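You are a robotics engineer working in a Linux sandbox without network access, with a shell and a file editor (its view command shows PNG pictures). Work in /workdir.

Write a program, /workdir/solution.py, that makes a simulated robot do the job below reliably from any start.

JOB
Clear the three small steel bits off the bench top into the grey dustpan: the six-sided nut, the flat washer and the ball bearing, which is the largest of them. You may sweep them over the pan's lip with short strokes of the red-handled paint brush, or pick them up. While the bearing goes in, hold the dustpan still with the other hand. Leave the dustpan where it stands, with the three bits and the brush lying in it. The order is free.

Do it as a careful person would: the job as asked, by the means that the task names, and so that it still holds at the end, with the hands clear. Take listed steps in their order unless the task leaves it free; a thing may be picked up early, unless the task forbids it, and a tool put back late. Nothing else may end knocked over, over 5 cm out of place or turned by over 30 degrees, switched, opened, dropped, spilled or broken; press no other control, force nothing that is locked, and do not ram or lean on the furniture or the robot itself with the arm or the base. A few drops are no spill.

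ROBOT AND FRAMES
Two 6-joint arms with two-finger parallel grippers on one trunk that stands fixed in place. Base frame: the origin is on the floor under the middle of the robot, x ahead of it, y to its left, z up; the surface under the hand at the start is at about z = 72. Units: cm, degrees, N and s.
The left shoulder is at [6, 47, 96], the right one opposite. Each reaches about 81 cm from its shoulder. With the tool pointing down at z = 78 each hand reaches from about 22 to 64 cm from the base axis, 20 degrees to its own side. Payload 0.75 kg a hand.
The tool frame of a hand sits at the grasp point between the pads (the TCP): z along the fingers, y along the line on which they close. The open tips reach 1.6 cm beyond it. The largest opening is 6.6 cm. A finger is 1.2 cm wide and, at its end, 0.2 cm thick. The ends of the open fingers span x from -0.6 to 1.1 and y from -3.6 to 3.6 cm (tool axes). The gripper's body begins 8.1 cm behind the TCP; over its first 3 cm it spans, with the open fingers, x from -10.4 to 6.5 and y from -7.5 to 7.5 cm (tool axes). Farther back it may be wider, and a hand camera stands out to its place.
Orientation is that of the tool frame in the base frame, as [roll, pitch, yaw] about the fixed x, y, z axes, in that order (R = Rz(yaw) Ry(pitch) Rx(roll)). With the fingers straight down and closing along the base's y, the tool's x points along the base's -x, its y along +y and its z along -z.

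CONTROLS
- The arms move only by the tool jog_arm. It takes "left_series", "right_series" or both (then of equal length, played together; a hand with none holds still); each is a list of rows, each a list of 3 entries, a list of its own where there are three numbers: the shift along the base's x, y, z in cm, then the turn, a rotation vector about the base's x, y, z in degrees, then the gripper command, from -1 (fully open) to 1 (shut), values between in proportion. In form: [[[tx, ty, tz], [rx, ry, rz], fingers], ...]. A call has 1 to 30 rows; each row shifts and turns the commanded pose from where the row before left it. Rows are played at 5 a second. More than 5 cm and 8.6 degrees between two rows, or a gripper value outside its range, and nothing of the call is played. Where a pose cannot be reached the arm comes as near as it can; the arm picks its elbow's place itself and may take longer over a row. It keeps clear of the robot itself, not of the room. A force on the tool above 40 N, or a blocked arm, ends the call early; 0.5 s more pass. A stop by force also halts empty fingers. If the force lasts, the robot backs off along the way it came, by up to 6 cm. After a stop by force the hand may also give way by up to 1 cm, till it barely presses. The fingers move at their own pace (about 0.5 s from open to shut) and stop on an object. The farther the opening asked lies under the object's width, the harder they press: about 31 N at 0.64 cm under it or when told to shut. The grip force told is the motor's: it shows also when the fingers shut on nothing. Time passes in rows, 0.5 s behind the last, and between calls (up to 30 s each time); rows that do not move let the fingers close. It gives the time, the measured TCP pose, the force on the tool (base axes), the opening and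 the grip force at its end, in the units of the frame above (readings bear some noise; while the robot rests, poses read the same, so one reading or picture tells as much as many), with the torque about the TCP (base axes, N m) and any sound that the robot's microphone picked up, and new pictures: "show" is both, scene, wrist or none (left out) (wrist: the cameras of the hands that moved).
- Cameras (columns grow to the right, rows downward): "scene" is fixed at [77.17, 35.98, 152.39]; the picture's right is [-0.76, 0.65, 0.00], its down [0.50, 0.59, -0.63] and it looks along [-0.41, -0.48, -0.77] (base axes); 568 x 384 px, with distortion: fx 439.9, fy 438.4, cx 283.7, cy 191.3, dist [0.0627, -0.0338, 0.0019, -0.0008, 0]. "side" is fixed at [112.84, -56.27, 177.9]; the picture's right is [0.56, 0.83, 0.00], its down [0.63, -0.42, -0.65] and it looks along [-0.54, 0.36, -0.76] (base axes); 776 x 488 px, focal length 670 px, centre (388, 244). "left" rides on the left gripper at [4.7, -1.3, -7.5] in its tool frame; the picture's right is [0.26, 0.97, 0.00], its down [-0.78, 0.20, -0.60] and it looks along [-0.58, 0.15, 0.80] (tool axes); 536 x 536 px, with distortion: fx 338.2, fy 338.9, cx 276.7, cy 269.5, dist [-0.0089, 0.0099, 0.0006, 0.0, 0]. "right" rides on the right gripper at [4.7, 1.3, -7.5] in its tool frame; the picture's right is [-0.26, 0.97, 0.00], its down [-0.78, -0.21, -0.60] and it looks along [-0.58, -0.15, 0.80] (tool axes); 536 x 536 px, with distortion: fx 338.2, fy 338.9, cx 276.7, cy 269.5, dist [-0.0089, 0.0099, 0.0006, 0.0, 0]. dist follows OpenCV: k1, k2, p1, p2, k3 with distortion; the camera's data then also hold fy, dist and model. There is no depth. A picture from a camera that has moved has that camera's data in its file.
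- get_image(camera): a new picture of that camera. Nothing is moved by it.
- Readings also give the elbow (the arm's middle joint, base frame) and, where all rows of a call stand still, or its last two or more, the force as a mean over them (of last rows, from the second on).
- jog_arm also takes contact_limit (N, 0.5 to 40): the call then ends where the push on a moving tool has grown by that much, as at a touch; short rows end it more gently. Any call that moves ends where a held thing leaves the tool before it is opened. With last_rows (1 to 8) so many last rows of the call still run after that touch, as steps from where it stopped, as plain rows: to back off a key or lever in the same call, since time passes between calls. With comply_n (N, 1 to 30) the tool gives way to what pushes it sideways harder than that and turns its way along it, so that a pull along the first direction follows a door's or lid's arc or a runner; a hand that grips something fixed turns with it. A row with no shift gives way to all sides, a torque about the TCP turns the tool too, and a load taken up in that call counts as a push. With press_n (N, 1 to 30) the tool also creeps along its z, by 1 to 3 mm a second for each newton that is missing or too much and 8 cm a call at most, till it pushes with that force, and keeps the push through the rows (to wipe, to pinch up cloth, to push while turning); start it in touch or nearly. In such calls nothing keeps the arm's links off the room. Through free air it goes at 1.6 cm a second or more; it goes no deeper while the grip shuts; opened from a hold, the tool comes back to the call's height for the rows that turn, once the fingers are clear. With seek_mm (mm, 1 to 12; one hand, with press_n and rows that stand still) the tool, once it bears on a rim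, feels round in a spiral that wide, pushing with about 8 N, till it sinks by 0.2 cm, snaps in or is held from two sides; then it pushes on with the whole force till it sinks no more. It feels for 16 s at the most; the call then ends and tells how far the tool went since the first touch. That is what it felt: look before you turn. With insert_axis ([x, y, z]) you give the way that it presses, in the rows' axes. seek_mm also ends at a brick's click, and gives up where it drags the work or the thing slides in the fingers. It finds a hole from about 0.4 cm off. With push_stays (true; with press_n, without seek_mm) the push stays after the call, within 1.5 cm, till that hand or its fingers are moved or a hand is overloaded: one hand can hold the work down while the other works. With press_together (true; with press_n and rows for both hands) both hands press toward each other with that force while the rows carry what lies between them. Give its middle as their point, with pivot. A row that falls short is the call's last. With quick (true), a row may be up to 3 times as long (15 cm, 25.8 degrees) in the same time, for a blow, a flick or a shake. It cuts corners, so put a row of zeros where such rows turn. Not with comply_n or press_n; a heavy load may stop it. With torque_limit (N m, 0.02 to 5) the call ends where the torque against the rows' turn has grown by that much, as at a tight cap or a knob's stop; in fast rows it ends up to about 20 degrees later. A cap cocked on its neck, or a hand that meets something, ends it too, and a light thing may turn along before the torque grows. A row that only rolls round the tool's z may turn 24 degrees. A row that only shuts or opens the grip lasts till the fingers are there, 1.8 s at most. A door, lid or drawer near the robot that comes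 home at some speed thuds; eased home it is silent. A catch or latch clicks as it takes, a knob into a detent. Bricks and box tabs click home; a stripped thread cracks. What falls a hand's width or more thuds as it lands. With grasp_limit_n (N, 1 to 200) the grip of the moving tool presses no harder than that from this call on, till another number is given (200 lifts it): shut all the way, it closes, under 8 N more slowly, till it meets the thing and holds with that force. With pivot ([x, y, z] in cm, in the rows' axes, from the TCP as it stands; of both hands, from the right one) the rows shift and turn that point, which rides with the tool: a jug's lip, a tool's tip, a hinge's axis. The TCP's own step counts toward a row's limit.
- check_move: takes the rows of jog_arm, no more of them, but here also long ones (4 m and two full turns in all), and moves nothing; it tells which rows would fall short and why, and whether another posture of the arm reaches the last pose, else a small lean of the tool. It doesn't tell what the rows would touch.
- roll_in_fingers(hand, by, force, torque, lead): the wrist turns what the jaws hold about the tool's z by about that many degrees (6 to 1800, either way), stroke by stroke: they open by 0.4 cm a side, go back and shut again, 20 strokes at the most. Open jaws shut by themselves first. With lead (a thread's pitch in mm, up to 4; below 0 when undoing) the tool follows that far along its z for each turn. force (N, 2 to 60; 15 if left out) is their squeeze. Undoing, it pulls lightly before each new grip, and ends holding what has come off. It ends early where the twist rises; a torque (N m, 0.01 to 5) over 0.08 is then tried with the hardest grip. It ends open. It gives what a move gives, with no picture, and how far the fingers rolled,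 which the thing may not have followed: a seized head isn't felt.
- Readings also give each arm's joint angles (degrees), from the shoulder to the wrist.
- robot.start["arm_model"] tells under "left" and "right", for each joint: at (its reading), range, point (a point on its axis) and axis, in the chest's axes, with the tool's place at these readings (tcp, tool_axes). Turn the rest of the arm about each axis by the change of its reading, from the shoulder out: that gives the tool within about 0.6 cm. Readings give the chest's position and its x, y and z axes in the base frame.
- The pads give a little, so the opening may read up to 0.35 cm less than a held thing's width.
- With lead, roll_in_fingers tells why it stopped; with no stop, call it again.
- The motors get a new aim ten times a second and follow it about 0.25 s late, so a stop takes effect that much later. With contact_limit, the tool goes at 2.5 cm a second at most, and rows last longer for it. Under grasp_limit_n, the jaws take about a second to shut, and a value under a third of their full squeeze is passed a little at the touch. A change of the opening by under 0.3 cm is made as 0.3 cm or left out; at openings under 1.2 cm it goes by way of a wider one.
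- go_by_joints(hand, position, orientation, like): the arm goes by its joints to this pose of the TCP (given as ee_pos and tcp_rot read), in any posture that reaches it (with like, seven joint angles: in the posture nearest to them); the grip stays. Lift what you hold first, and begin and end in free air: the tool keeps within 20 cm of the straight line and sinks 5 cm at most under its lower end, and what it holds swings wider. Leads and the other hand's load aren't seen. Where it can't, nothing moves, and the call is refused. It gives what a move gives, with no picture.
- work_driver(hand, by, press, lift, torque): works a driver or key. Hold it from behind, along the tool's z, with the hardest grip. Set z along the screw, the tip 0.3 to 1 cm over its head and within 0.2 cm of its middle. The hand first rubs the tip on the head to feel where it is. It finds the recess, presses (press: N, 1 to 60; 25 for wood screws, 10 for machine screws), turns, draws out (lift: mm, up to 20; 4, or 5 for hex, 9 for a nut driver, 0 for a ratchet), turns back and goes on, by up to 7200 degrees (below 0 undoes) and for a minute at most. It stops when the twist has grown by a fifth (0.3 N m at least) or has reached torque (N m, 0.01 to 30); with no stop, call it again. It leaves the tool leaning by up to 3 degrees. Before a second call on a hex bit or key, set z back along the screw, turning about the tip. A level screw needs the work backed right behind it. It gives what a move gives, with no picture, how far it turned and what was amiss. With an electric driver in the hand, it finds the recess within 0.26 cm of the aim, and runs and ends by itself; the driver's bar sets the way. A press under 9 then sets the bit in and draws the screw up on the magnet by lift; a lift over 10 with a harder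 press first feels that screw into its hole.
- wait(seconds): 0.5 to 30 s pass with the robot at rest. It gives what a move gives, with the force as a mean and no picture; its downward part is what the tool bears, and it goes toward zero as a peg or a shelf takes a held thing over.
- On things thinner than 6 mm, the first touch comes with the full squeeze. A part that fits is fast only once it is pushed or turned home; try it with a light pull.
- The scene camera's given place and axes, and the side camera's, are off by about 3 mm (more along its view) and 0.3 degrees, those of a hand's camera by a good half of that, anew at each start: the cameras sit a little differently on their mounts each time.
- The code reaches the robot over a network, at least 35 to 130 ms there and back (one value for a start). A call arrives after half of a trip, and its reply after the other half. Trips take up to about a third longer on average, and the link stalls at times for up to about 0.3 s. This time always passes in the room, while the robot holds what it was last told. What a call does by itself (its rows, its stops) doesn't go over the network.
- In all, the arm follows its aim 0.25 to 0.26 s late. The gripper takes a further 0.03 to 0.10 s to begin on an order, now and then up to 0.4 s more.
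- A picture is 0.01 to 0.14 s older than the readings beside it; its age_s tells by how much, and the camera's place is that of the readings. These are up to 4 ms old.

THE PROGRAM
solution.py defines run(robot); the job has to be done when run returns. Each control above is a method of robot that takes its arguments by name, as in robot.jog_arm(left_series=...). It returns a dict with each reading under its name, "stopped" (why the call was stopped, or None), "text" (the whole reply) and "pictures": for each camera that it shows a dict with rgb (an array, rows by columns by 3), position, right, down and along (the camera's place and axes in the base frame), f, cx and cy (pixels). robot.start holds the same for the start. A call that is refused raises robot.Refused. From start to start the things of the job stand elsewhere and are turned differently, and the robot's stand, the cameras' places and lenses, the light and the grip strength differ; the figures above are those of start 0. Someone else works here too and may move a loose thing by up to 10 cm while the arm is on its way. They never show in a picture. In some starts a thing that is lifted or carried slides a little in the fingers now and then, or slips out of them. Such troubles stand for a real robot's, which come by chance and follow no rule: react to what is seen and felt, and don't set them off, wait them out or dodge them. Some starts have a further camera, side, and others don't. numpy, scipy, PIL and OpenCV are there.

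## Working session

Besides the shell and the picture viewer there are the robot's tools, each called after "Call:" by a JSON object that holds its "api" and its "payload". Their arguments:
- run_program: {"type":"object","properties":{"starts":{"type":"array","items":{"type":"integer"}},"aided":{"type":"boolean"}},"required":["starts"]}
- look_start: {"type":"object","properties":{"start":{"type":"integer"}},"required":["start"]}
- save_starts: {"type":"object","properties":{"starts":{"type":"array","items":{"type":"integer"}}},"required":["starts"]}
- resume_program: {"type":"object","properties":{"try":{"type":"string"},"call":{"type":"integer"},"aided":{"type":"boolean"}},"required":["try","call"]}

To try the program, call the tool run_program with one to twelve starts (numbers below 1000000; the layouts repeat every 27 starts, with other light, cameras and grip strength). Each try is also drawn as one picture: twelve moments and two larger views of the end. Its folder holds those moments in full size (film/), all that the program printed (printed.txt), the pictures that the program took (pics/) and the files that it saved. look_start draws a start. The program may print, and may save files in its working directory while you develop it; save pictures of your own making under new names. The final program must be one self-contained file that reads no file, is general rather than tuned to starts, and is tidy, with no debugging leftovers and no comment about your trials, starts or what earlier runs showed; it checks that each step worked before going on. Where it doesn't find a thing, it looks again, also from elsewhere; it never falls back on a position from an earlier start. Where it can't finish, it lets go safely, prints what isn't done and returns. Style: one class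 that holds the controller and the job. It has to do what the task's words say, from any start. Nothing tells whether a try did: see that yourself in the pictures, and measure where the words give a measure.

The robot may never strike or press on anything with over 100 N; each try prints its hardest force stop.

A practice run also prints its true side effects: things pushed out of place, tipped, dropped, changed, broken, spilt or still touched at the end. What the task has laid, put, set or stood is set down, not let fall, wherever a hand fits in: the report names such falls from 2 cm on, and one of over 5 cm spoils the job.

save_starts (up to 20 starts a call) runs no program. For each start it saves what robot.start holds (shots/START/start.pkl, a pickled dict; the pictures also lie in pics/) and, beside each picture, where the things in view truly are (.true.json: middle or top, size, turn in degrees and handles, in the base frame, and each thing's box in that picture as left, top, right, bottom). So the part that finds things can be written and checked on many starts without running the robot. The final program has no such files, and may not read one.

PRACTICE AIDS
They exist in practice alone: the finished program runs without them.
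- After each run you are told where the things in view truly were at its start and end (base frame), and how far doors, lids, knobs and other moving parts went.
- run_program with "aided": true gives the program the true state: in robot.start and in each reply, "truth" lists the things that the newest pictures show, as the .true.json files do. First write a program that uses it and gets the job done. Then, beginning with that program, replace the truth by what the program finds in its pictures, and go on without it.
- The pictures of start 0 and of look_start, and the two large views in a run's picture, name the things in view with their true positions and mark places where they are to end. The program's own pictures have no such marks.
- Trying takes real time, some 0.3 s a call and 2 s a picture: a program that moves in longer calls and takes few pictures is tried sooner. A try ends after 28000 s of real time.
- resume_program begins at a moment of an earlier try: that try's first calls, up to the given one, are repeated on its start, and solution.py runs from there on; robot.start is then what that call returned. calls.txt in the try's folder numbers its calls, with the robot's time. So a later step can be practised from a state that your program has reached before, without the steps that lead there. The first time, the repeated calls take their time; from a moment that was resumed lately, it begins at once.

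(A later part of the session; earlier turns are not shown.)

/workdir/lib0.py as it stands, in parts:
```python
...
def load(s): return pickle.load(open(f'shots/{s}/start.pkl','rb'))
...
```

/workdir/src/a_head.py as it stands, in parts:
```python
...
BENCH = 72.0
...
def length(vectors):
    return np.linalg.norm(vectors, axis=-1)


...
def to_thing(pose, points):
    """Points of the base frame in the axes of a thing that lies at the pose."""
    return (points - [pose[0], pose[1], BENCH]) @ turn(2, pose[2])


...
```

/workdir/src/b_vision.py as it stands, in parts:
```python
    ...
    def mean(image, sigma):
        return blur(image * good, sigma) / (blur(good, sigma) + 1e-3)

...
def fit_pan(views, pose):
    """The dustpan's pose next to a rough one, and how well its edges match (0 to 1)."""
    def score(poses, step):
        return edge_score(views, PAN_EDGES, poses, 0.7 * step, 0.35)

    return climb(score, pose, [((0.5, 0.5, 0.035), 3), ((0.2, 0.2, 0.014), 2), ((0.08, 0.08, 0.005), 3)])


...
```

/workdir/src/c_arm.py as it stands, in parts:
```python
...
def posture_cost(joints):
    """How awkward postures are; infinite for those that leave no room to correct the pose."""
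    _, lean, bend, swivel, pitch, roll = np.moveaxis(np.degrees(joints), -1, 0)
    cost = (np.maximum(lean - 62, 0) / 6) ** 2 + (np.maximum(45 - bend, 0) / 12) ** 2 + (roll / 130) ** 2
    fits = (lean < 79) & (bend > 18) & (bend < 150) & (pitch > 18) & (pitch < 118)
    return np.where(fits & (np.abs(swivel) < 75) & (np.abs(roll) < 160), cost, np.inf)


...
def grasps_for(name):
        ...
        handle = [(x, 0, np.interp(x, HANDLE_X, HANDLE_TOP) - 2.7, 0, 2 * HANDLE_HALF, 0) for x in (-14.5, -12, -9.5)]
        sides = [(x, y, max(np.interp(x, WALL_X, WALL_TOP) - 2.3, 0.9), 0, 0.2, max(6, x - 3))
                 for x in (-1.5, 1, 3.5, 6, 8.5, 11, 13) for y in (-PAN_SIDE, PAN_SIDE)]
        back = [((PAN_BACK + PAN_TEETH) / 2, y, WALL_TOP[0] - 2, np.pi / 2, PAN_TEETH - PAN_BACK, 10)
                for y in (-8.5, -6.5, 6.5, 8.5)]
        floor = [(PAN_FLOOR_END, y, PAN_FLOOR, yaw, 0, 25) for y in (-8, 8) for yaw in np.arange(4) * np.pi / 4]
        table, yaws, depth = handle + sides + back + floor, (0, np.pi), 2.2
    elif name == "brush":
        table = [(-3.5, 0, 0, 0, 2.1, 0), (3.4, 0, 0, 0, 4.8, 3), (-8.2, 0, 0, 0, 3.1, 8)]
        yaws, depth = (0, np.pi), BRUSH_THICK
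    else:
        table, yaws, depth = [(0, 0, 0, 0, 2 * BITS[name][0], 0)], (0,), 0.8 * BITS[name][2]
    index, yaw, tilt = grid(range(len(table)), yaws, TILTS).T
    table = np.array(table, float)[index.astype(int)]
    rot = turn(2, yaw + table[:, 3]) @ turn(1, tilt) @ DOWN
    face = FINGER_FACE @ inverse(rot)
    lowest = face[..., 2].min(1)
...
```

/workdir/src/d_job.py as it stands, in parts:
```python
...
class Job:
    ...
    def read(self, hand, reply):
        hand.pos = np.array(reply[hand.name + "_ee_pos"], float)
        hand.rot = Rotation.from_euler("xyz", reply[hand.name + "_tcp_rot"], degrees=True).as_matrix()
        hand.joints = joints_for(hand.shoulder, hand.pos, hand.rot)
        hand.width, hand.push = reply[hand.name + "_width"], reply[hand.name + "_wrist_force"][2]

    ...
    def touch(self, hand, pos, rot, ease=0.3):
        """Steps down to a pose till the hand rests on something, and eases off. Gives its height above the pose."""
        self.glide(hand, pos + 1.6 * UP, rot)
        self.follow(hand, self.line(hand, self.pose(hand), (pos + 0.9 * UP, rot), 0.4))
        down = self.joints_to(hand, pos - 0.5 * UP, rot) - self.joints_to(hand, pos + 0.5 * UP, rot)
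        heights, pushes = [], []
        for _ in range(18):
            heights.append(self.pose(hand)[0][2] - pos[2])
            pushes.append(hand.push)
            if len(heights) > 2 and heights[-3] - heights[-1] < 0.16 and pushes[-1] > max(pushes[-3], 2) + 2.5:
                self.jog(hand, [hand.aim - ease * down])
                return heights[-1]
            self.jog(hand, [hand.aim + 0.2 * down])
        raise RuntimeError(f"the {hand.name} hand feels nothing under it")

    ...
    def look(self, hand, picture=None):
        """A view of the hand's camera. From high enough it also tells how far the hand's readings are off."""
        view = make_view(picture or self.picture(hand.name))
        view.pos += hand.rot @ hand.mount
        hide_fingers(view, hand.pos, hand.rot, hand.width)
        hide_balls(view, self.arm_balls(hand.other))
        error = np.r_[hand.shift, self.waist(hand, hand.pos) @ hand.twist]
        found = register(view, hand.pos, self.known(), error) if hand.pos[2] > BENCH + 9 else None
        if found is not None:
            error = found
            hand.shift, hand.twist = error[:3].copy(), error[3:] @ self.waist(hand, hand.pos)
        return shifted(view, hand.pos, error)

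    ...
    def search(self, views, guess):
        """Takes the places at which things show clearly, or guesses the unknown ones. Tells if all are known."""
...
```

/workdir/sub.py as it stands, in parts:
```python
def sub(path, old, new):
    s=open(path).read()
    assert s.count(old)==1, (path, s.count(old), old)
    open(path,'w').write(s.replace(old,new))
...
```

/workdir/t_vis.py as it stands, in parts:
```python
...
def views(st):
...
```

```bash
cd /workdir && cat src/z_dev.py; cat lg.sh; cat summ.py; cat sub.py; cat t_plan.py; ls runs
```

```text
# ================================================================ development only
import pickle as _pickle, traceback as _tb
np.set_printoptions(precision=2, suppress=True, linewidth=220)
_LOG = open("log.txt", "w")
_N = {"bearing": "spare bearing", "washer": "washer", "nut": "nut", "brush": "paint brush"}
_T = {}
_VIEWS = []
_DEPTH = [0]
def _log(*a):
    print("  " * _DEPTH[0] + " ".join(str(x) for x in a), file=_LOG, flush=True)
class _Spy:
    def __init__(self, robot):
        self._r = robot; self.start = robot.start; self.Refused = robot.Refused; self.calls = 0; self.t = 0; self.last = None; self.pics = 0
        self._truth(robot.start)
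    def _truth(self, r):
        for t in r.get("truth") or []:
            _T[t["name"]] = t
    def __getattr__(self, name):
        def call(**k):
            r = getattr(self._r, name)(**k); self.calls += 1; self._truth(r)
            if "time_s" in r: self.t = r["time_s"]; self.last = r
            if name == "get_image": self.pics += 1
            if name == "jog_arm" and (r["stopped"] or "reach" in r["text"]): _log("TEXT", r["stopped"], "|", r["text"][:300].replace("\n", " / "))
            return r
        return call
def _wrap(name, note):
    inner = getattr(Job, name)
    def outer(self, *a, **k):
        big = name in ("put_away", "sight", "pick", "set_down", "hold_pan", "touch", "search", "let_go", "park", "tour")
        if big and name not in ("let_go", "park"): _log(">", name, a[0] if a and isinstance(a[0], str) else "", f"[call {self.robot.calls} t={self.robot.t}]")
        _DEPTH[0] += big
        try:
            out = inner(self, *a, **k)
        except RuntimeError as e:
            if big: _log("!", name, e)
            raise
        finally:
            _DEPTH[0] -= big
        text = note and note(self, out, *a, **k)
        if text: _log(name, text)
        return out
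    setattr(Job, name, outer)
def _deg(p): return None if p is None else np.r_[p[:2], np.degrees(wrap(p[2]))]
def _tru(n):
    t = _T.get(_N.get(n, n)); return t and (t["centre"], t["yaw"], t["tilt"])
def _n_follow(self, out, hand, path):
    goal = self.pose_at(hand, path[-1]); now = self.pose(hand)
    return f"{hand.name[0]} n{len(path)} at {now[0]} miss {now[0]-goal[0]} {np.degrees(length(rotvec(now[1]@goal[1].T))):.1f} sag {np.degrees(hand.sag)} F{self.robot.last[hand.name+'_wrist_force']} w{hand.width}"
def _n_look(self, out, hand, picture=None):
    _VIEWS.append(dict(kind=hand.name, rgb=out.rgb.astype(np.uint8), seen=out.seen > 0.5, pos=out.pos, axes=out.axes, focal=out.focal, centre=out.centre, dist=out.dist, pose=self.pose(hand), pan=self.pan, places=dict(self.places), truth=dict(_T)))
    return f"#{len(_VIEWS)-1} {hand.name[0]} z{hand.pos[2]:.1f} {_REG[0]} shift {hand.shift} twist {np.degrees(hand.twist)}"
_REG = ["-"]
_register = register
def register(*a):
    out = _register(*a); _REG[0] = "REGFAIL" if out is None else "reg"; return out
_look = Job.look
def _look2(self, *a):
    _REG[0] = "-"; return _look(self, *a)
Job.look = _look2
_find_bits, _fit_brush, _fit_pan = find_bits, fit_brush, fit_pan
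def find_bits(views, places):
    out = _find_bits(views, places)
    _log("bits", " ".join(n + ":" + ",".join(f"{p[0]:.1f}/{p[1]:.1f}={m:.2f}" for p, m in f[:3]) for n, f in out.items())); return out
def fit_brush(views, pose, level):
    out = _fit_brush(views, pose, level)
    if out[1] > 0.4: _log("fit_brush", _deg(np.array(pose)), "->", _deg(out[0]), f"{out[1]:.2f} level {level:.1f}")
    return out
def fit_pan(views, pose):
    out = _fit_pan(views, pose); _log("fit_pan", _deg(np.array(pose)), "->", _deg(out[0]), f"{out[1]:.2f}"); return out
_JOGS = []
def _n_jog(self, out, hand, aims):
    r = self.robot.last
    _JOGS.append(dict(hand=hand.name, aims=np.array(aims), q=hand.joints, F=r[hand.name + "_wrist_force"], T=r[hand.name + "_wrist_torque"], holds=hand.holds, t=r["time_s"], raw=r[hand.name + "_joint angles"]))
    if _tb.extract_stack()[-4].name == "outer" and _tb.extract_stack()[-3].name == "touch": return f"   {self.pose(hand)[0]} push {hand.push} w{hand.width}"
_wrap("jog", _n_jog)
_wrap("follow", _n_follow)
_wrap("look", _n_look)
_wrap("fingers", lambda s, o, h, w: f"{h.name[0]} {w:.1f} -> {h.width} at {s.pose(h)[0]} F{s.robot.last[h.name+'_wrist_force']} {s.robot.last[h.name+'_gripper_force']}")
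_wrap("plan", lambda s, o, n: f"{n} {o.hand.name} cost {o.cost:.1f} direct {o.direct} tilt {np.degrees(np.arcsin(o.grasp.rot[2,0])):.0f} w{o.grasp.width} yaw {np.degrees(o.yaw):.0f} goal {s.in_pan_axes(o.goal)[0,:2]}")
_wrap("spot", lambda s, o, n, v, near, r: f"{n} near {_deg(near)} -> {_deg(o)} truth {_tru(n)}")
_wrap("locate_pan", lambda s, o, v: f"{_deg(o[0])} {o[1]:.2f} was {_deg(s.pan)} truth {_tru('dustpan')}")
_wrap("touch", lambda s, o, *a, **k: f"height {o:.2f}")
_wrap("travel", lambda s, o, *a, **k: f"height {o}")
_wrap("search", lambda s, o, v, guess: f"pan {_deg(s.pan)} {_tru('dustpan')} " + " ".join(f"{n[:2]} {_deg(p)}" for n, p in s.places.items()))
_wrap("choose_goal", lambda s, o, n, p: f"{_deg(o)} in pan {s.in_pan_axes(o)[0,:2]}")
for _n in ("put_away", "sight", "pick", "set_down", "hold_pan", "let_go", "park", "tour"): _wrap(_n, None)
_wrap("grip", lambda s, o, h, n, g: f"{n} {g.pos} tilt {np.degrees(np.arccos(-g.rot[2,2])):.0f} w {h.width}")
def run(robot):
    spy = _Spy(robot)
    try:
        Job(spy).run()
    except Exception:
        print(_tb.format_exc()[-1200:]); _log(_tb.format_exc())
    print("calls", spy.calls, "pictures", spy.pics, "t", spy.t)
    _pickle.dump(_JOGS, open("jogs.pkl", "wb"))
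    _pickle.dump(_VIEWS, open("views.pkl", "wb"))
#!/bin/sh
# brief log: lg.sh run [grep-v pattern]
grep -v "follow \|jog \|fit_pan\|fit_brush\|travel " runs/$1/log.txt | sed 's/ \+/ /2g; s/twist.*//' | cut -c1-${2:-170}
"""Brief figures for the runs that match a glob."""
import sys,glob,re,pickle,numpy as np
np.set_printoptions(precision=1,suppress=True)
N={'bearing':'spare bearing','washer':'washer','nut':'nut','brush':'paint brush'}
for r in sorted(glob.glob('runs/'+sys.argv[1]+'*'),key=lambda r:int(r.split('start')[1])):
    V=pickle.load(open(r+'/views.pkl','rb'));L=open(r+'/log.txt').read()
    P=[v['truth']['dustpan'] for v in V if 'dustpan' in v['truth']]
    d=max(np.hypot(*np.subtract(p['centre'][:2],P[0]['centre'][:2])) for p in P) if P else -1
    a=max(abs((p['yaw']-P[0]['yaw']+180)%360-180) for p in P) if P else -1
    hold=re.findall(r'grip pan (\[.*?\]) tilt (\d+) w ([\d.]+)',L)
    pm=[float(x) for x in re.findall(r'locate_pan \[.*?\] ([\d.]+)',L)]
    print(r[5:],f'L{int(r.split("start")[1])%27} pan {d:.1f}cm {a:.0f}deg hold',[re.sub(' +',' ',h[0])+h[2] for h in hold],f'panmatch {min(pm):.2f}-{max(pm):.2f}','regfail',L.count('REGFAIL'),'/',L.count(' reg '),'tours',L.count('> tour'),'touch',np.array([float(x) for x in re.findall(r'touch height (\S+)',L)]).round(1).__abs__().max())
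def sub(path, old, new):
    s=open(path).read()
    assert s.count(old)==1, (path, s.count(old), old)
    open(path,'w').write(s.replace(old,new))
def between(path, start, end, new):
    s=open(path).read()
    a=s.index(start);b=s.index(end,a) if end else len(s)
    open(path,'w').write(s[:a]+new+s[b:])
A,B,C,D,Z=('src/'+f for f in ('a_head.py','b_vision.py','c_arm.py','d_job.py','z_dev.py'))
import sys,time
exec(''.join(open('src/'+f).read() for f in ('a_head.py','b_vision.py','c_arm.py','d_job.py')))
from lib0 import load,truth
np.set_printoptions(precision=1,suppress=True,linewidth=200)
N={'bearing':'spare bearing','washer':'washer','nut':'nut','brush':'paint brush'}
def tp(t): return np.array([*t['centre'][:2],np.radians(t['yaw'])])
def tilt(r): return int(round(np.degrees(np.arcsin(r[2,0]))))
def setup(s,vision=False):
    st=load(s);T=truth(s);J=Job(SimpleNamespace(start=st))
    if vision: J.survey(st['pictures'])
    for h in J.hands: h.shift=np.zeros(3);h.twist=np.zeros(3)
    J.pan=tp(T['dustpan'])
    for n in N: J.places[n]=tp(T[N[n]])
    return J
def sim(J):
    o=''
    J.brush_goal=None
    for n in J.order():
        for k in range(3):
            try:
                p=J.plan(n)
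                if n=='bearing' and p.direct:
                    h=p.hand.other;G,c=J.rate_holds(h,p.goal[None]);G=one_of(G,c.argmin());pos,rot=G.pos,G.rot;h.joints=J.joints_to(h,to_base(J.pan,pos[None])[0],turn(2,J.pan[2])@rot);h.holds='pan';h.width=2
                    o+=f' hold{pos[:2]}t{tilt(rot)}a{np.degrees(h.joints[1]):.0f}'
                    p=J.plan(n)
                p.hand.joints=J.joints_to(p.hand,*J.pick_pose(n,p));a=np.degrees(p.hand.joints[1])
                g=J.choose_goal(n,p);J.places[n]=g;b=np.degrees(J.joints_to(p.hand,*J.tool_pose(n,g,p.grasp))[1])
                loc=J.in_pan_axes(g)[0,:2] if p.direct else g[:2]
                o+=f" |{n[:2]} {p.hand.name[0]} c{p.cost:.0f} t{tilt(p.grasp.rot)}{'F' if p.grasp.width>4 else ''} a{a:.0f},{b:.0f} {loc}{'' if p.direct else 'RELAY'}"+(f'{np.degrees(wrap(g[2]-J.pan[2])):.0f}' if n=='brush' else '')
                for h in J.hands:h.holds=None
                if p.direct:break
            except RuntimeError as e:
                o+=' |FAIL '+str(e)
                for h in J.hands:h.holds=None
                break
    return o
if __name__=='__main__':
    for s in (eval(sys.argv[1])):
        t0=time.time();J=setup(s,True);print(s,sim(J),f'{time.time()-t0:.0f}s',flush=True)
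003_start4
004_start2
005_start15
006_start15
007_start0
007_start19
007_start8
008_start40
008_start43
008_start45
008_start46
008_start60
008_start62
009_start40
009_start43
009_start54
009_start55
009_start56
009_start57
009_start58
009_start60
```

```bash
cd /workdir && ./lg.sh 009_start58 190 | head -120; cat t_place.py
```

```text
look #0 l z109.5 reg shift [ 0.5 -0.18 -0.43] 
look #1 r z99.1 reg shift [ 0.51 -0.6 -0.27] 
look #2 l z97.7 reg shift [ 0.42 -0.35 -0.17] 
look #3 r z97.7 reg shift [ 0.48 -0.15 -0.28] 
> search [call 6 t=6.2]
  locate_pan [40.44 -7.7 5.8 ] 0.59 was None truth ([40.3, -7.5, 75.2], 6.0, 0)
  bits bearing:33.1/24.1=0.69,66.1/-39.1=0.31 washer:51.6/21.3=0.72,72.0/24.1=0.30,69.8/24.2=0.29 nut:29.3/11.3=0.66,67.2/44.6=0.43,71.3/46.1=0.31
search pan [40.44 -7.7 5.8 ] ([40.3, -7.5, 75.2], 6.0, 0) be [33.1 24.1 0. ] br [ 56.95 -36.6 165.33] wa [51.6 21.3 0. ] nu [29.3 11.3 0. ]
plan brush right cost 2.8 direct True tilt 5 w2.1 yaw 165 goal [ 5. -1.]
plan brush right cost 2.8 direct True tilt 5 w2.1 yaw 165 goal [ 5. -1.]
plan bearing left cost 7.3 direct True tilt 10 w3.5 yaw 330 goal [3.3 8.4]
plan bearing left cost 7.6 direct True tilt 10 w3.5 yaw 330 goal [3.3 8.4]
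> put_away bearing [call 6 t=6.2]
  > sight bearing [call 6 t=6.2]
    plan bearing left cost 7.6 direct True tilt 10 w3.5 yaw 330 goal [3.3 8.4]
    > hold_pan [call 6 t=6.2]
      look #4 r z88.6 REGFAIL shift [ 0.48 -0.15 -0.28] 
      locate_pan [40.56 -7.78 5.8 ] 0.57 was [40.44 -7.7 5.8 ] truth ([40.3, -7.5, 75.2], 6.0, 0)
      fingers r 0.0 -> 2.16 at [25.49 -9.34 77.05] F[1.1, 5.0, 7.3] 28.5
      grip pan [-14.89 0. 5.08] tilt 5 w 2.16
    plan bearing left cost 6.1 direct True tilt 10 w3.5 yaw 330 goal [3.3 8.4]
    look #5 l z84.7 reg shift [ 0.43 -0.14 -0.22] 
    bits bearing:33.1/24.2=0.86 washer: nut:29.3/11.4=0.79
    spot bearing near [33.1 24.1 0. ] -> [33.12 24.18 0. ] truth ([32.9, 24.5, 72.5], 69.0, 0)
  > pick bearing [call 15 t=47.4]
    look #6 l z76.6 - shift [ 0.43 -0.14 -0.22] 
    bits bearing:33.2/24.3=0.78 washer: nut:
    spot bearing near [33.12 24.18 0. ] -> [33.16 24.34 0. ] truth ([32.9, 24.5, 72.5], 69.0, 0)
    > touch [call 18 t=51.3]
    touch height -0.08
    look #7 l z73.7 - shift [ 0.43 -0.14 -0.14] 
    bits bearing:33.2/24.3=0.84 washer: nut:
    spot bearing near [33.16 24.34 0. ] -> [33.2 24.32 0. ] truth ([32.9, 24.5, 72.5], 69.0, 0)
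    > touch [call 34 t=65.8]
    touch height -0.03
    look #8 l z73.7 - shift [ 0.43 -0.14 -0.11] 
    bits bearing:33.2/24.4=0.82 washer: nut:
    spot bearing near [33.2 24.32 0. ] -> [33.24 24.36 0. ] truth ([32.9, 24.5, 72.5], 69.0, 0)
    fingers l 0.0 -> 3.33 at [33.76 24.35 73.58] F[4.4, 1.9, 8.0] 28.2
    grip bearing [0.42 0. 1.59] tilt 10 w 3.33
  choose_goal [ 42.87 0.99 105.8 ] in pan [3.3 8.4]
  > set_down [call 47 t=76.8]
    look #9 l z81.9 reg shift [ 0.02 0.11 -1.11] 
    locate_pan [40.36 -8.4 7.52] 0.57 was [40.44 -7.7 5.8 ] truth ([40.4, -8.0, 75.3], 7.0, 1)
    > touch [call 54 t=88.9]
    touch height -0.55
    fingers l 4.7 -> 4.67 at [42.94 1.14 73.41] F[0.8, -1.7, 4.2] 0.2
    look #10 l z85.5 reg shift [ 0.18 -0.08 -0.25] 
    locate_pan [40.44 -8.4 7.69] 0.58 was [40.44 -7.7 5.8 ] truth ([40.4, -8.0, 75.3], 7.0, 1)
    bits bearing:43.4/0.5=0.73 washer: nut:
    spot bearing near [ 42.87 0.99 105.8 ] -> [43.35 0.51 0. ] truth ([43.1, 0.8, 73.1], -150.0, 2)
  fingers r 4.6 -> 4.56 at [25.48 -9.59 76.83] F[-3.4, -7.0, 2.8] 0.1
> put_away brush [call 74 t=108.3]
  > sight brush [call 74 t=108.3]
    plan brush right cost 2.9 direct True tilt 5 w2.1 yaw 165 goal [ 5. -1.]
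    look #11 r z85.9 reg shift [ 0.15 -0.21 -0.01] 
    spot brush near [ 56.95 -36.6 165.33] -> [ 56.45 -36.65 165.79] truth ([56.3, -36.5, 72.8], 165.0, 0)
  > pick brush [call 77 t=115.9]
    look #12 r z76.4 - shift [ 0.15 -0.21 -0.01] 
    spot brush near [ 56.45 -36.65 165.79] -> [ 56.15 -36.6 165.33] truth ([56.3, -36.5, 72.8], 165.0, 0)
    > touch [call 81 t=120.6]
    touch height 0.05
    look #13 r z73.7 - shift [ 0.15 -0.21 -0.07] 
    spot brush near [ 56.15 -36.6 165.33] -> [ 56.05 -36.6 165.33] truth ([56.3, -36.5, 72.8], 165.0, 0)
    fingers r 0.0 -> 2.43 at [ 59. -37.21 73.61] F[-13.4, -1.9, 6.7] 27.8
    grip brush [-3.01 0. 1.6 ] tilt 5 w 2.43
  choose_goal [45.52 -8.19 65.8 ] in pan [ 5. -1.]
  > set_down [call 92 t=130.2]
    look #14 r z89.8 reg shift [ 0.64 -0.46 -1.33] 
    locate_pan [40.72 -8.24 7.23] 0.45 was [40.44 -7.7 5.8 ] truth ([40.5, -8.0, 75.2], 7.0, 0)
    > touch [call 99 t=142.7]
      ! touch the right hand feels nothing under it
    ! set_down the right hand feels nothing under it
  ! put_away the right hand feels nothing under it
  > set_down [call 122 t=162.9]
    > touch [call 127 t=175.3]
    touch height -1.27
    fingers r 3.3 -> 3.25 at [ 59.13 -37.01 72.38] F[-6.8, 0.3, 9.6] 0.1
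    look #15 r z85.5 reg shift [ 0.16 -0.12 -0.07] 
    locate_pan [40.72 -8.28 7.29] 0.59 was [40.44 -7.7 5.8 ] truth ([40.5, -8.0, 75.2], 7.0, 0)
    spot brush near [ 56.05 -36.6 165.33] -> [ 55.62 -36.26 165.65] truth ([55.5, -36.2, 72.8], 166.0, 0)
> put_away brush [call 150 t=194.3]
  > sight brush [call 150 t=194.3]
    plan brush right cost 3.0 direct True tilt 0 w2.1 yaw 166 goal [ 5. -1.]
    look #16 r z86.1 reg shift [ 0.21 -0.23 -0.05] 
    spot brush near [ 55.62 -36.26 165.65] -> [ 55.82 -36.31 165.65] truth ([55.5, -36.2, 72.8], 166.0, 0)
  > pick brush [call 152 t=201.6]
    look #17 r z76.5 - shift [ 0.21 -0.23 -0.05] 
    spot brush near [ 55.82 -36.31 165.65] -> [ 55.82 -36.36 166.1 ] truth ([55.5, -36.2, 72.8], 166.0, 0)
    > touch [call 155 t=205.2]
    touch height -0.03
    look #18 r z73.6 - shift [ 0.21 -0.23 -0.02] 
    spot brush near [ 55.82 -36.36 166.1 ] -> [ 55.87 -36.41 166.1 ] truth ([55.5, -36.2, 72.8], 166.0, 0)
    fingers r 0.0 -> 2.14 at [ 59.31 -37.3 73.58] F[-1.8, 0.7, 7.0] 27.7
    grip brush [-3.58 0. 1.6 ] tilt 0 w 2.14
  choose_goal [45.52 -8.19 65.8 ] in pan [ 5. -1.]
  > set_down [call 166 t=215.3]
    look #19 r z89.3 REGFAIL shift [ 0.21 -0.23 -0.02] 
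    locate_pan [40.56 -8.02 6.49] 0.44 was [40.44 -7.7 5.8 ] truth ([40.5, -8.0, 75.2], 7.0, 0)
    > touch [call 174 t=228.8]
    touch height -0.01
    fingers r 3.3 -> 3.31 at [ 44.4 -11.33 73.96] F[-7.5, -8.8, 7.7] 0.0
    look #20 r z85.1 reg shift [ 0.58 -0.69 0.02] 
    locate_pan [40.8 -8.24 7.52] 0.50 was [40.44 -7.7 5.8 ] truth ([40.5, -8.0, 75.2], 7.0, 0)
    spot brush near [45.52 -8.19 65.8 ] -> [45.99 -8.48 66.1 ] truth ([45.8, -8.1, 73.2], 66.0, 0)
> put_away washer [call 191 t=242.8]
  > sight washer [call 191 t=242.8]
    plan washer left cost 11.0 direct True tilt 0 w2.4 yaw 330 goal [-0.3 6. ]
    look #21 l z84.4 reg shift [ 0.16 -0.17 -0.16] 
    bits bearing: washer:51.6/21.4=0.83 nut:54.6/23.4=0.27,64.0/33.9=0.26
    spot washer near [51.6 21.3 0. ] -> [51.56 21.38 0. ] truth ([51.5, 21.6, 72.1], 88.0, 0)
  > pick washer [call 194 t=251.4]
    look #22 l z76.6 - shift [ 0.16 -0.17 -0.16] 
    bits bearing: washer:51.6/21.5=0.82 nut:
    spot washer near [51.56 21.38 0. ] -> [51.6 21.48 0. ] truth ([51.5, 21.6, 72.1], 88.0, 0)
    > touch [call 197 t=255.5]
    touch height -0.04
    look #23 l z73.7 - shift [ 0.16 -0.17 -0.12] 
    bits bearing: washer:51.6/21.5=0.76 nut:
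    spot washer near [51.6 21.48 0. ] -> [51.64 21.46 0. ] truth ([51.5, 21.6, 72.1], 88.0, 0)
import sys,glob,re,numpy as np
np.set_printoptions(precision=1,suppress=True,linewidth=200)
num=lambda s:np.array([float(x) for x in re.findall(r'-?\d+\.?\d*',s)])
E={'brush':[],'bit':[]};PE=[]
for r in sorted(glob.glob('runs/'+sys.argv[1]+'*')):
    L=open(r+'/log.txt').read().split('\n');out=[];pe=[];goal=None;off=None
    for l in L:
        m=re.search(r'locate_pan \[(.*?)\] (\S+) was (.*?) truth \(\[(.*?)\], (\S+),',l)
        if m:
            pan=np.r_[num(m[4])[:2],float(m[5])];e=num(m[1])[:2]-pan[:2]
            if off is None: off=e
            else: pe.append(np.hypot(*(e-off)));PE.append(pe[-1])
        m=re.search(r'choose_goal \[(.*?)\] in pan \[(.*?)\]',l)
        if m: goal=num(m[2]);gy=num(m[1])[2]
        m=re.search(r'spot (\w+) near \[(.*?)\] -> (.*?) truth \(\[(.*?)\], (\S+),',l)
        if m and goal is not None:
            a=np.radians(pan[2]);R=np.array([[np.cos(a),np.sin(a)],[-np.sin(a),np.cos(a)]])
            e=R@(num(m[4])[:2]-pan[:2])-goal
            if goal[0]>-4 and goal[0]<13 and abs(goal[1])<12 and abs(num(m[2])[2]-gy)<1:
                out.append(f"{m[1][:2]}{e}"+(f"{(float(m[5])-gy+180)%360-180:.0f}" if m[1]=='brush' else ''));E['brush' if m[1]=='brush' else 'bit'].append(np.hypot(*e))
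            goal=None
    if len(sys.argv)>2: print(r[5:],' '.join(out),'pan',np.array(pe))
for k,v in list(E.items())+[('pan',PE)]: print(k,len(v),'rms %.2f max %.2f'%(np.sqrt(np.mean(np.square(v))),max(v)))
```

```bash
cd /workdir && python3 - <<'E'
import glob,re,numpy as np
for r in sorted(glob.glob('runs/00[89]*')):
    L=open(r+'/log.txt').read().split('\n');o=[];prev=None;cur=None;ctx=None;sh={}
    for l in L:
        if '> set_down' in l: ctx='S'
        if '> pick' in l: ctx='P'
        m=re.search(r'look #(\d+) (\w) z(\S+) (\S+) shift \[(.*?)\]',l)
        if m:
            s=np.array([float(x) for x in m[5].split()]);prev=sh.get(m[2]);sh[m[2]]=s;cur=(m[1],m[3],m[4],s,prev)
        m=re.search(r'touch height (\S+)',l)
        if m and ctx=='S':
            d=cur[3]-cur[4]
            o.append(f"#{cur[0]} z{cur[1]} {cur[2][:3]} d{np.round(d,1)} h{m[1]}")
    print(r[5:],' | '.join(o))
E
```

```text
008_start40 #8 z73.8 - d[ 0.  0. -0.] h-0.17 | #13 z76.9 - d[0. 0. 0.] h0.71 | #18 z83.4 REG d[0. 0. 0.] h0.79 | #22 z73.6 - d[ 0.  0. -0.] h-0.17 | #30 z73.6 - d[ 0.  0. -0.] h0.20
008_start43 
008_start45 #6 z73.5 - d[ 0.   0.  -0.1] h-0.22 | #11 z74.0 - d[0.  0.  0.6] h0.01 | #16 z80.4 - d[0. 0. 0.] h0.24 | #20 z73.7 - d[ 0.   0.  -0.1] h-0.63 | #25 z73.7 - d[ 0.  0. -0.] h-0.37
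008_start46 #7 z74.0 - d[ 0.   0.  -0.1] h-0.06 | #12 z81.2 REG d[0. 0. 0.] h-0.08 | #16 z74.2 - d[ 0.   0.  -0.1] h-0.25 | #20 z74.1 - d[ 0.  0. -0.] h-0.68
008_start60 #7 z73.7 - d[ 0.   0.  -0.2] h-0.32 | #15 z82.9 REG d[0. 0. 0.] h0.38 | #21 z73.6 - d[ 0.  0. -0.] h0.02 | #25 z73.6 - d[ 0.   0.  -0.1] h0.02
008_start62 #19 z73.7 - d[ 0.   0.  -0.3] h0.20 | #28 z81.9 REG d[0. 0. 0.] h0.12 | #33 z84.0 REG d[0. 0. 0.] h0.13 | #49 z73.5 - d[ 0.   0.  -0.3] h0.16 | #53 z73.8 - d[ 0.   0.  -0.4] h0.11
009_start40 #8 z81.7 reg d[-0.6  0.3 -0.1] h0.14 | #12 z73.3 - d[ 0.   0.  -0.1] h0.69 | #20 z89.3 reg d[ 0.  -0.4 -0.1] h-0.03 | #25 z81.4 REG d[0. 0. 0.] h-0.12 | #30 z82.0 REG d[0. 0. 0.] h0.08
009_start43 #8 z79.0 - d[0. 0. 0.] h0.11 | #12 z73.6 - d[ 0.   0.  -0.2] h0.12 | #21 z90.9 reg d[0.6 0.1 0.2] h0.47 | #26 z79.3 - d[0. 0. 0.] h0.10 | #31 z79.5 - d[0. 0. 0.] h-0.22
009_start54 #8 z81.6 reg d[-0.  -0.2  0.6] h0.52 | #13 z87.0 REG d[0. 0. 0.] h-0.02 | #17 z73.6 - d[ 0.   0.  -0.4] h-0.26 | #22 z79.3 - d[0. 0. 0.] h0.05 | #27 z81.0 REG d[0. 0. 0.] h0.03
009_start55 #8 z80.2 - d[0. 0. 0.] h0.22 | #13 z90.2 reg d[ 0.6 -0.2 -0.3] h0.01 | #18 z77.4 - d[0. 0. 0.] h0.22 | #23 z80.0 - d[0. 0. 0.] h-0.01
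009_start56 #8 z81.4 REG d[0. 0. 0.] h-0.07 | #13 z89.7 reg d[ 0.6 -0.   0.7] h0.30 | #20 z73.6 - d[ 0.   0.  -0.2] h-0.17 | #25 z82.4 REG d[0. 0. 0.] h0.29 | #30 z82.8 REG d[0. 0. 0.] h-0.48
009_start57 #8 z80.0 - d[0. 0. 0.] h0.03 | #13 z89.8 REG d[0. 0. 0.] h0.60 | #18 z78.4 - d[0. 0. 0.] h-0.05 | #24 z80.7 - d[0. 0. 0.] h-0.04
009_start58 #9 z81.9 reg d[-0.4  0.2 -1. ] h-0.55 | #14 z89.8 reg d[ 0.5 -0.2 -1.3] h-1.27 | #19 z89.3 REG d[0. 0. 0.] h-0.01 | #24 z81.7 REG d[0. 0. 0.] h0.09 | #30 z82.5 REG d[0. 0. 0.] h-0.09
009_start60 #8 z82.2 reg d[0.2 0.3 0.4] h0.12 | #12 z73.5 - d[ 0.   0.  -0.2] h-0.04 | #17 z88.8 reg d[-0.3  0.4 -0. ] h0.20 | #22 z82.1 REG d[0. 0. 0.] h-0.09 | #28 z80.6 - d[0. 0. 0.] h0.18
```

```bash
cd /workdir && cat vlib.py; cat > t_rel.py <<'E'
import sys,glob,re,pickle
exec(''.join(open('src/'+f).read() for f in ('a_head.py','b_vision.py','c_arm.py','d_job.py')))
np.set_printoptions(precision=1,suppress=True,linewidth=200)
num=lambda s:np.array([float(x) for x in re.findall(r'-?\d+\.?\d*',s)])
def mk(v): return SimpleNamespace(rgb=v['rgb'].astype(np.float32),seen=v['seen'].astype(np.float32),fields={},pos=v['pos'],axes=v['axes'],focal=v['focal'],centre=v['centre'],dist=v['dist'])
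A=[];B=[]
for r in sorted(glob.glob('runs/'+sys.argv[1]+'*')):
    V=pickle.load(open(r+'/views.pkl','rb'));L=open(r+'/log.txt').read().split('\n');goal=None;first=None
    for l in L:
        m=re.search(r'locate_pan \[(.*?)\] (\S+) was (.*?) truth \(\[(.*?)\], (\S+),',l)
        if m: pan=np.r_[num(m[4])[:2],np.radians(float(m[5]))]
        m=re.search(r'choose_goal \[(.*?)\] in pan \[(.*?)\]',l)
        if m: goal=num(m[2]);gb=num(m[1]);first=None
        m=re.search(r'look #(\d+) ',l)
        if m and goal is not None and first is None: first=int(m[1])
        m=re.search(r'spot (\w+) near \[(.*?)\] -> (.*?) truth \(\[(.*?)\], (\S+),',l)
        if m and goal is not None:
            if goal[0]>-4 and goal[0]<13 and abs(goal[1])<12 and abs(num(m[2])[2]-gb[2])<1:
                e=to_thing(pan,np.r_[num(m[4])[:2],72])[:2]-goal
                v=V[first];p,mt=fit_pan([mk(v)],v['pan'])
                pred=to_thing(p,np.r_[gb[:2],72])[:2]-goal
                print(r[5:],m[1][:2],f'z{v["pose"][0][2]:.0f} err',e,'pred',pred,'rest',e-pred,f'{mt:.2f}')
                A.append(length(e));B.append(length(e-pred))
            goal=None
print(np.sqrt(np.mean(np.square(A))),max(A),np.sqrt(np.mean(np.square(B))),max(B))
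E
python3 t_rel.py 009
```

```text
from t_plan import *
import pickle,glob
from mont import mont
def runviews(n):
    run=glob.glob(f'runs/{n:03d}_*')[0];out=[]
    for d in pickle.load(open(run+'/views.pkl','rb')):
        v=SimpleNamespace(**d);v.rgb=v.rgb.astype(np.float32);v.seen=v.seen.astype(np.float32);v.fields={};out.append(v)
    return out
def bgr(a): return np.clip(a,0,255).astype(np.uint8)[...,::-1].copy()
009_start40 be z81 err [-0.1 -0.5] pred [-0.2  0.3] rest [ 0.2 -0.8] 0.24
009_start40 br z90 err [ 0.2 -0.3] pred [-0.4  0.2] rest [ 0.6 -0.6] 0.18
009_start40 wa z81 err [-0.2 -0.5] pred [-0.5 -0.7] rest [0.3 0.2] 0.47
009_start40 nu z82 err [ 0.7 -0.1] pred [0.1 1.4] rest [ 0.6 -1.5] 0.17
009_start43 be z79 err [0.1 0.3] pred [0.1 0. ] rest [0.  0.3] 0.41
009_start43 br z91 err [1.2 0.6] pred [ 0.1 -0.3] rest [1.1 0.9] 0.43
009_start43 wa z79 err [0.2 0.1] pred [ 0.2 -1.9] rest [-0.  2.] 0.32
009_start43 nu z79 err [-0.2 -0.1] pred [-0.   0.6] rest [-0.2 -0.6] 0.27
009_start54 be z82 err [-0.1  0.1] pred [-0.1 -0. ] rest [-0.1  0.1] 0.36
009_start54 br z87 err [-0.1 -0.3] pred [-0.5 -0.6] rest [0.4 0.4] 0.51
009_start54 wa z79 err [-0.2  0.1] pred [-0.3  0.6] rest [ 0.1 -0.5] 0.15
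009_start54 nu z81 err [ 0.1 -0.1] pred [ 0.2 -0.9] rest [-0.2  0.8] 0.26
009_start55 be z80 err [-0.1 -0.2] pred [0.1 0.1] rest [-0.2 -0.3] 0.35
009_start55 br z89 err [-1.1 -0.1] pred [-0.6 -0.5] rest [-0.5  0.3] 0.60
009_start55 wa z77 err [0.4 0.1] pred [0.3 0.9] rest [ 0.1 -0.8] 0.32
009_start55 nu z80 err [-0.2 -0.2] pred [-0.4  0.2] rest [ 0.3 -0.4] 0.48
009_start56 be z81 err [ 0.1 -0.3] pred [-0.4 -1.7] rest [0.5 1.5] 0.54
009_start56 br z90 err [-0.4  0.3] pred [-0.3 -0. ] rest [-0.1  0.3] 0.62
009_start56 wa z83 err [ 0.  -0.3] pred [-0.3  0. ] rest [ 0.3 -0.3] 0.23
009_start56 nu z83 err [ 0.3 -0.8] pred [-0.2  0.1] rest [ 0.5 -1. ] 0.20
009_start57 be z80 err [-0.3 -0.5] pred [-0.3 -0.2] rest [-0.1 -0.2] 0.61
009_start57 br z90 err [-0.  0.] pred [-0.1 -0.6] rest [0.1 0.7] 0.47
009_start57 wa z78 err [-0.7 -0.5] pred [-0.8  1.3] rest [ 0.2 -1.8] 0.21
009_start57 nu z81 err [-0.2 -0.4] pred [-0.  -0.2] rest [-0.2 -0.2] 0.27
009_start58 be z81 err [0.5 0. ] pred [-0.4  0.7] rest [ 0.9 -0.7] 0.25
009_start58 br z89 err [0.2 0.3] pred [-0.1 -0.4] rest [0.4 0.7] 0.49
009_start58 wa z82 err [0. 1.] pred [0.1 1.1] rest [-0.1 -0.1] 0.30
009_start58 nu z82 err [-0.4  1.2] pred [-1.  1.] rest [0.6 0.2] 0.34
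009_start60 be z83 err [0.2 0.1] pred [-0.1  0.7] rest [ 0.3 -0.7] 0.28
009_start60 br z89 err [-0.2 -0.2] pred [-0.2  0. ] rest [-0.  -0.2] 0.41
009_start60 wa z82 err [0.2 0.5] pred [-1.4  0.9] rest [ 1.6 -0.5] 0.19
009_start60 nu z81 err [-0.3  0.4] pred [-0.   0.7] rest [-0.3 -0.3] 0.12
0.5805867211344458 1.3136792536180875 0.9031876791861081 1.9587108522155718
```

```bash
cd /workdir && python3 - <<'E'
from sub import *
sub(C,'''    cost = (np.maximum(lean - 62, 0) / 6) ** 2 + (np.maximum(45 - bend, 0) / 12) ** 2 + (roll / 130) ** 2
    fits = (lean < 79) & (bend > 18) & (bend < 150) & (pitch > 18) & (pitch < 118)
''','''    cost = (np.maximum(lean - 62, 0) / 6) ** 2 + (np.maximum(lean - 78, 0) / 0.6) ** 2
    cost += (np.maximum(45 - bend, 0) / 12) ** 2 + (roll / 130) ** 2
    fits = (lean < 80.3) & (bend > 18) & (bend < 150) & (pitch > 18) & (pitch < 118)
''')
sub(C,"[(-3.5, 0, 0, 0, 2.1, 0), (3.4, 0, 0, 0, 4.8, 3), (-8.2, 0, 0, 0, 3.1, 8)]","[(-3.5, 0, 0, 0, 2.3, 0), (3.4, 0, 0, 0, 5.0, 3), (-8.2, 0, 0, 0, 3.1, 8)]")
sub(D,"for _ in range(18):","for _ in range(24):")
sub(D,'''        """A view of the hand's camera. From high enough it also tells how far the hand's readings are off."""''','''        """A view of the hand's camera. From a high and empty hand it also tells how far the readings are off."""''')
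sub(D,"if hand.pos[2] > BENCH + 9 else None","if hand.pos[2] > BENCH + 9 and not hand.holds else None")
E
python3 t_plan.py "range(27)" 2>&1 | cut -c1-260
```

```text
0  hold[ 0.6 12.1]t5a60 |be l c11 t25 a61,75 [ 9.3 -6. ] |br r c4 t-5 a62,65 [5. 0.]60 |wa l c23 t35 a73,60 [30.  0.]RELAY |wa r c0 t0 a64,65 [0.9 4.8] |nu l c18 t15 a67,74 [10.5 -9.6] 11s
1  hold[-14.9   0. ]t0a52 |be l c1 t5 a42,56 [0.9 4.8] |br r c10 t10 a70,75 [ 5. -1.]60 |wa l c3 t5 a51,66 [-0.3 -1.2] |nu l c2 t15 a42,59 [3.3 9.6] 9s
2  hold[-14.9   0. ]t5a44 |be l c13 t-15 a53,73 [3.3 8.4] |br r c7 t10 a67,73 [ 5. -1.]60 |wa l c18 t35 a54,76 [0.9 4.8] |nu l c16 t0 a55,64 [30.  0.]RELAY |nu r c6 t10 a64,68 [ 0.9 -0. ] 7s
3  hold[-14.9   0. ]t5a54 |be l c0 t0 a33,59 [3.3 7.2] |br r c10 t25 a69,68 [ 6. -1.]60 |wa l c4 t10 a67,65 [0.9 1.2] |nu l c4 t5 a42,60 [-0.3  6. ] 10s
4  hold[-14.9   0. ]t5a43 |be l c7 t10 a45,68 [3.3 8.4] |br r c3 t0 a66,63 [ 5. -1.]60 |wa l c13 t0 a63,78 [-0.3  6. ] |nu r c7 t25 a68,60 [ 8.1 -6. ] 9s
5  hold[-14.1   0. ]t0a41 |be l c0 t0 a34,56 [8.1 7.2] |br r c22 t20F a76,62 [ 7. -2.]128 |wa l c5 t0 a67,58 [10.5  2.4] |nu l c5 t20 a63,69 [ 3.3 -7.2] 10s
6  hold[-14.9   0. ]t5a62 |be l c5 t20 a52,69 [4.5 7.2] |br r c36 t40F a61,78 [ 7. -1.]-128 |wa l c9 t25 a63,73 [3.3 2.4] |nu l c9 t10 a44,74 [0.9 6. ] 8s
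7  hold[-14.9   0. ]t5a44 |be l c4 t0 a37,70 [3.3 8.4] |br r c4 t-5 a54,70 [ 5. -1.]60 |wa l c7 t0 a64,71 [-0.3  6. ] |nu l c9 t10 a64,71 [2.1 3.6] 8s
8  hold[-3.7 -9. ]t25a73 |be l c2 t-5 a42,66 [0.9 4.8] |br r c31 t0 a67,59 [ 34. -10.]RELAY-95 |br l c21 t25 a68,77 [8. 0.]-83 |wa l c4 t15 a63,69 [ 2.1 -1.2] |nu l c6 t5 a52,68 [2.1 9.6] 9s
9  hold[ 0.6 12.1]t5a60 |be l c0 t0 a40,59 [ 8.1 -8.4] |br r c7 t0 a55,66 [6. 1.]-120 |wa l c3 t0 a51,64 [10.5 -2.4] |nu l c7 t25 a56,71 [-0.3  2.4] 9s
10  hold[-15.   0.]t20a69 |be l c4 t-5 a33,71 [0.9 4.8] |br r c33 t0F a66,44 [ 32. -16.]RELAY-87 |br l c20 t30 a70,77 [ 8. -0.]-90 |wa l c8 t20 a51,72 [ 3.3 -0. ] |nu l c6 t10 a44,66 [3.3 8.4] 7s
11  hold[ 8.9 12.1]t10a67 |be l c0 t0 a38,62 [ 8.1 -6. ] |br r c18 t30F a67,69 [5. 1.]52 |wa l c4 t-5 a65,62 [ 9.3 -1.2] |nu l c5 t10 a67,65 [ 5.7 -9.6] 7s
12  hold[ 0.6 12.1]t0a70 |be l c3 t10 a37,68 [ 9.3 -7.2] |br r c14 t25 a50,71 [6. 1.]-120 |wa l c7 t-15 a67,63 [10.5 -1.2] |nu l c10 t25 a58,75 [4.5 8.4] 5s
13  hold[-15.   0.]t20a66 |be l c6 t10 a42,71 [2.1 4.8] |br r c40 t25F a76,64 [38. -8.]RELAY-58 |br l c16 t30 a63,75 [8. 0.]-90 |wa l c10 t0 a53,70 [2.1 9.6] |nu l c10 t20 a49,74 [ 3.3 -0. ] 10s
14  hold[ 0.6 12.1]t5a60 |be l c2 t15 a40,59 [ 8.1 -8.4] |br r c6 t0 a48,63 [6. 1.]-120 |wa l c3 t0 a53,58 [10.5 -2.4] |nu l c3 t15 a54,66 [2.1 4.8] 11s
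15  hold[-12.4   0. ]t5a51 |be l c4 t0 a54,67 [3.3 8.4] |br r c1 t0 a54,61 [ 5. -1.]60 |wa l c3 t10 a54,66 [0.9 3.6] |nu l c7 t0 a43,64 [-0.3  7.2] 10s
16  hold[13.5 12.1]t25a78 |be l c1 t0 a42,64 [ 9.3 -7.2] |br r c28 t-5 a64,65 [34.  4.]RELAY-92 |br l c17 t0 a66,76 [7. 1.]-128 |wa l c7 t25 a62,71 [5.7 8.4] |nu l c5 t0 a38,66 [10.5 -2.4] 9s
17  hold[-14.9   0. ]t5a62 |be l c1 t0 a38,66 [3.3 7.2] |br r c15 t25 a42,77 [ 6. -1.]60 |wa l c4 t10 a64,69 [0.9 3.6] |nu l c7 t15 a46,67 [ 2.1 -0. ] 8s
18  |be l c16 t15 a40,66 [28.  4.]RELAY hold[-14.9   0. ]t5a53 |be r c2 t10 a65,63 [ 3.3 -7.2] |br r c1 t0 a50,58 [ 7. -1.]120 |wa l c9 t10 a53,75 [ 0.9 -2.4] |nu l c11 t5 a59,71 [-0.3 -6. ] 11s
19  hold[ 0.6 12.1]t0a58 |be l c2 t5 a36,65 [ 8.1 -8.4] |br r c6 t10 a48,67 [5. 0.]60 |wa l c4 t-10 a55,71 [ 9.3 -3.6] |nu l c9 t20 a40,63 [ 5.7 -6. ] 8s
20  hold[-14.9   0. ]t0a41 |be l c0 t0 a37,61 [8.1 6. ] |br r c5 t0 a46,62 [5. 0.]-60 |wa l c4 t5 a53,63 [5.7 9.6] |nu l c2 t0 a42,62 [10.5  1.2] 13s
21  hold[ 0.6 12.1]t5a55 |be l c1 t10 a38,60 [ 8.1 -8.4] |br r c5 t-5 a50,68 [5. 0.]60 |wa l c0 t0 a53,61 [ 9.3 -3.6] |nu l c4 t15 a55,67 [-0.3 -0. ] 10s
22  |be l c13 t0 a46,62 [28.  0.]RELAY hold[-14.9   0. ]t5a52 |be r c1 t5 a63,62 [ 3.3 -7.2] |br r c1 t0 a54,60 [ 7. -1.]120 |wa l c9 t15 a58,72 [ 0.9 -2.4] |nu l c12 t5 a57,72 [-0.3 -6. ] 11s
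23  hold[-14.1   0. ]t0a58 |be l c0 t0 a36,52 [8.1 7.2] |br r c16 t20 a73,72 [5. 1.]-60 |wa l c2 t10 a57,65 [-0.3 -0. ] |nu l c2 t0 a40,54 [10.5  2.4] 8s
24  hold[ 0.6 12.1]t5a54 |be l c0 t0 a39,60 [ 8.1 -8.4] |br r c4 t0 a45,64 [ 5. -0.]60 |wa l c1 t-5 a55,65 [ 9.3 -3.6] |nu l c6 t0 a46,65 [ 5.7 -6. ] 11s
25  hold[-14.9   0. ]t5a41 |be l c6 t-5 a46,71 [3.3 8.4] |br r c3 t0 a53,64 [ 5. -1.]60 |wa l c11 t25 a61,70 [0.9 4.8] |nu l c19 t25 a62,71 [0.9 1.2] 8s
26  hold[  0.6 -12.1]t10a68 |be l c2 t5 a37,68 [2.1 4.8] |br r c21 t30F a59,76 [7. 0.]-97 |wa l c1 t0 a45,69 [ 0.9 -1.2] |nu l c3 t5 a37,69 [ 0.9 -6. ] 8s
```

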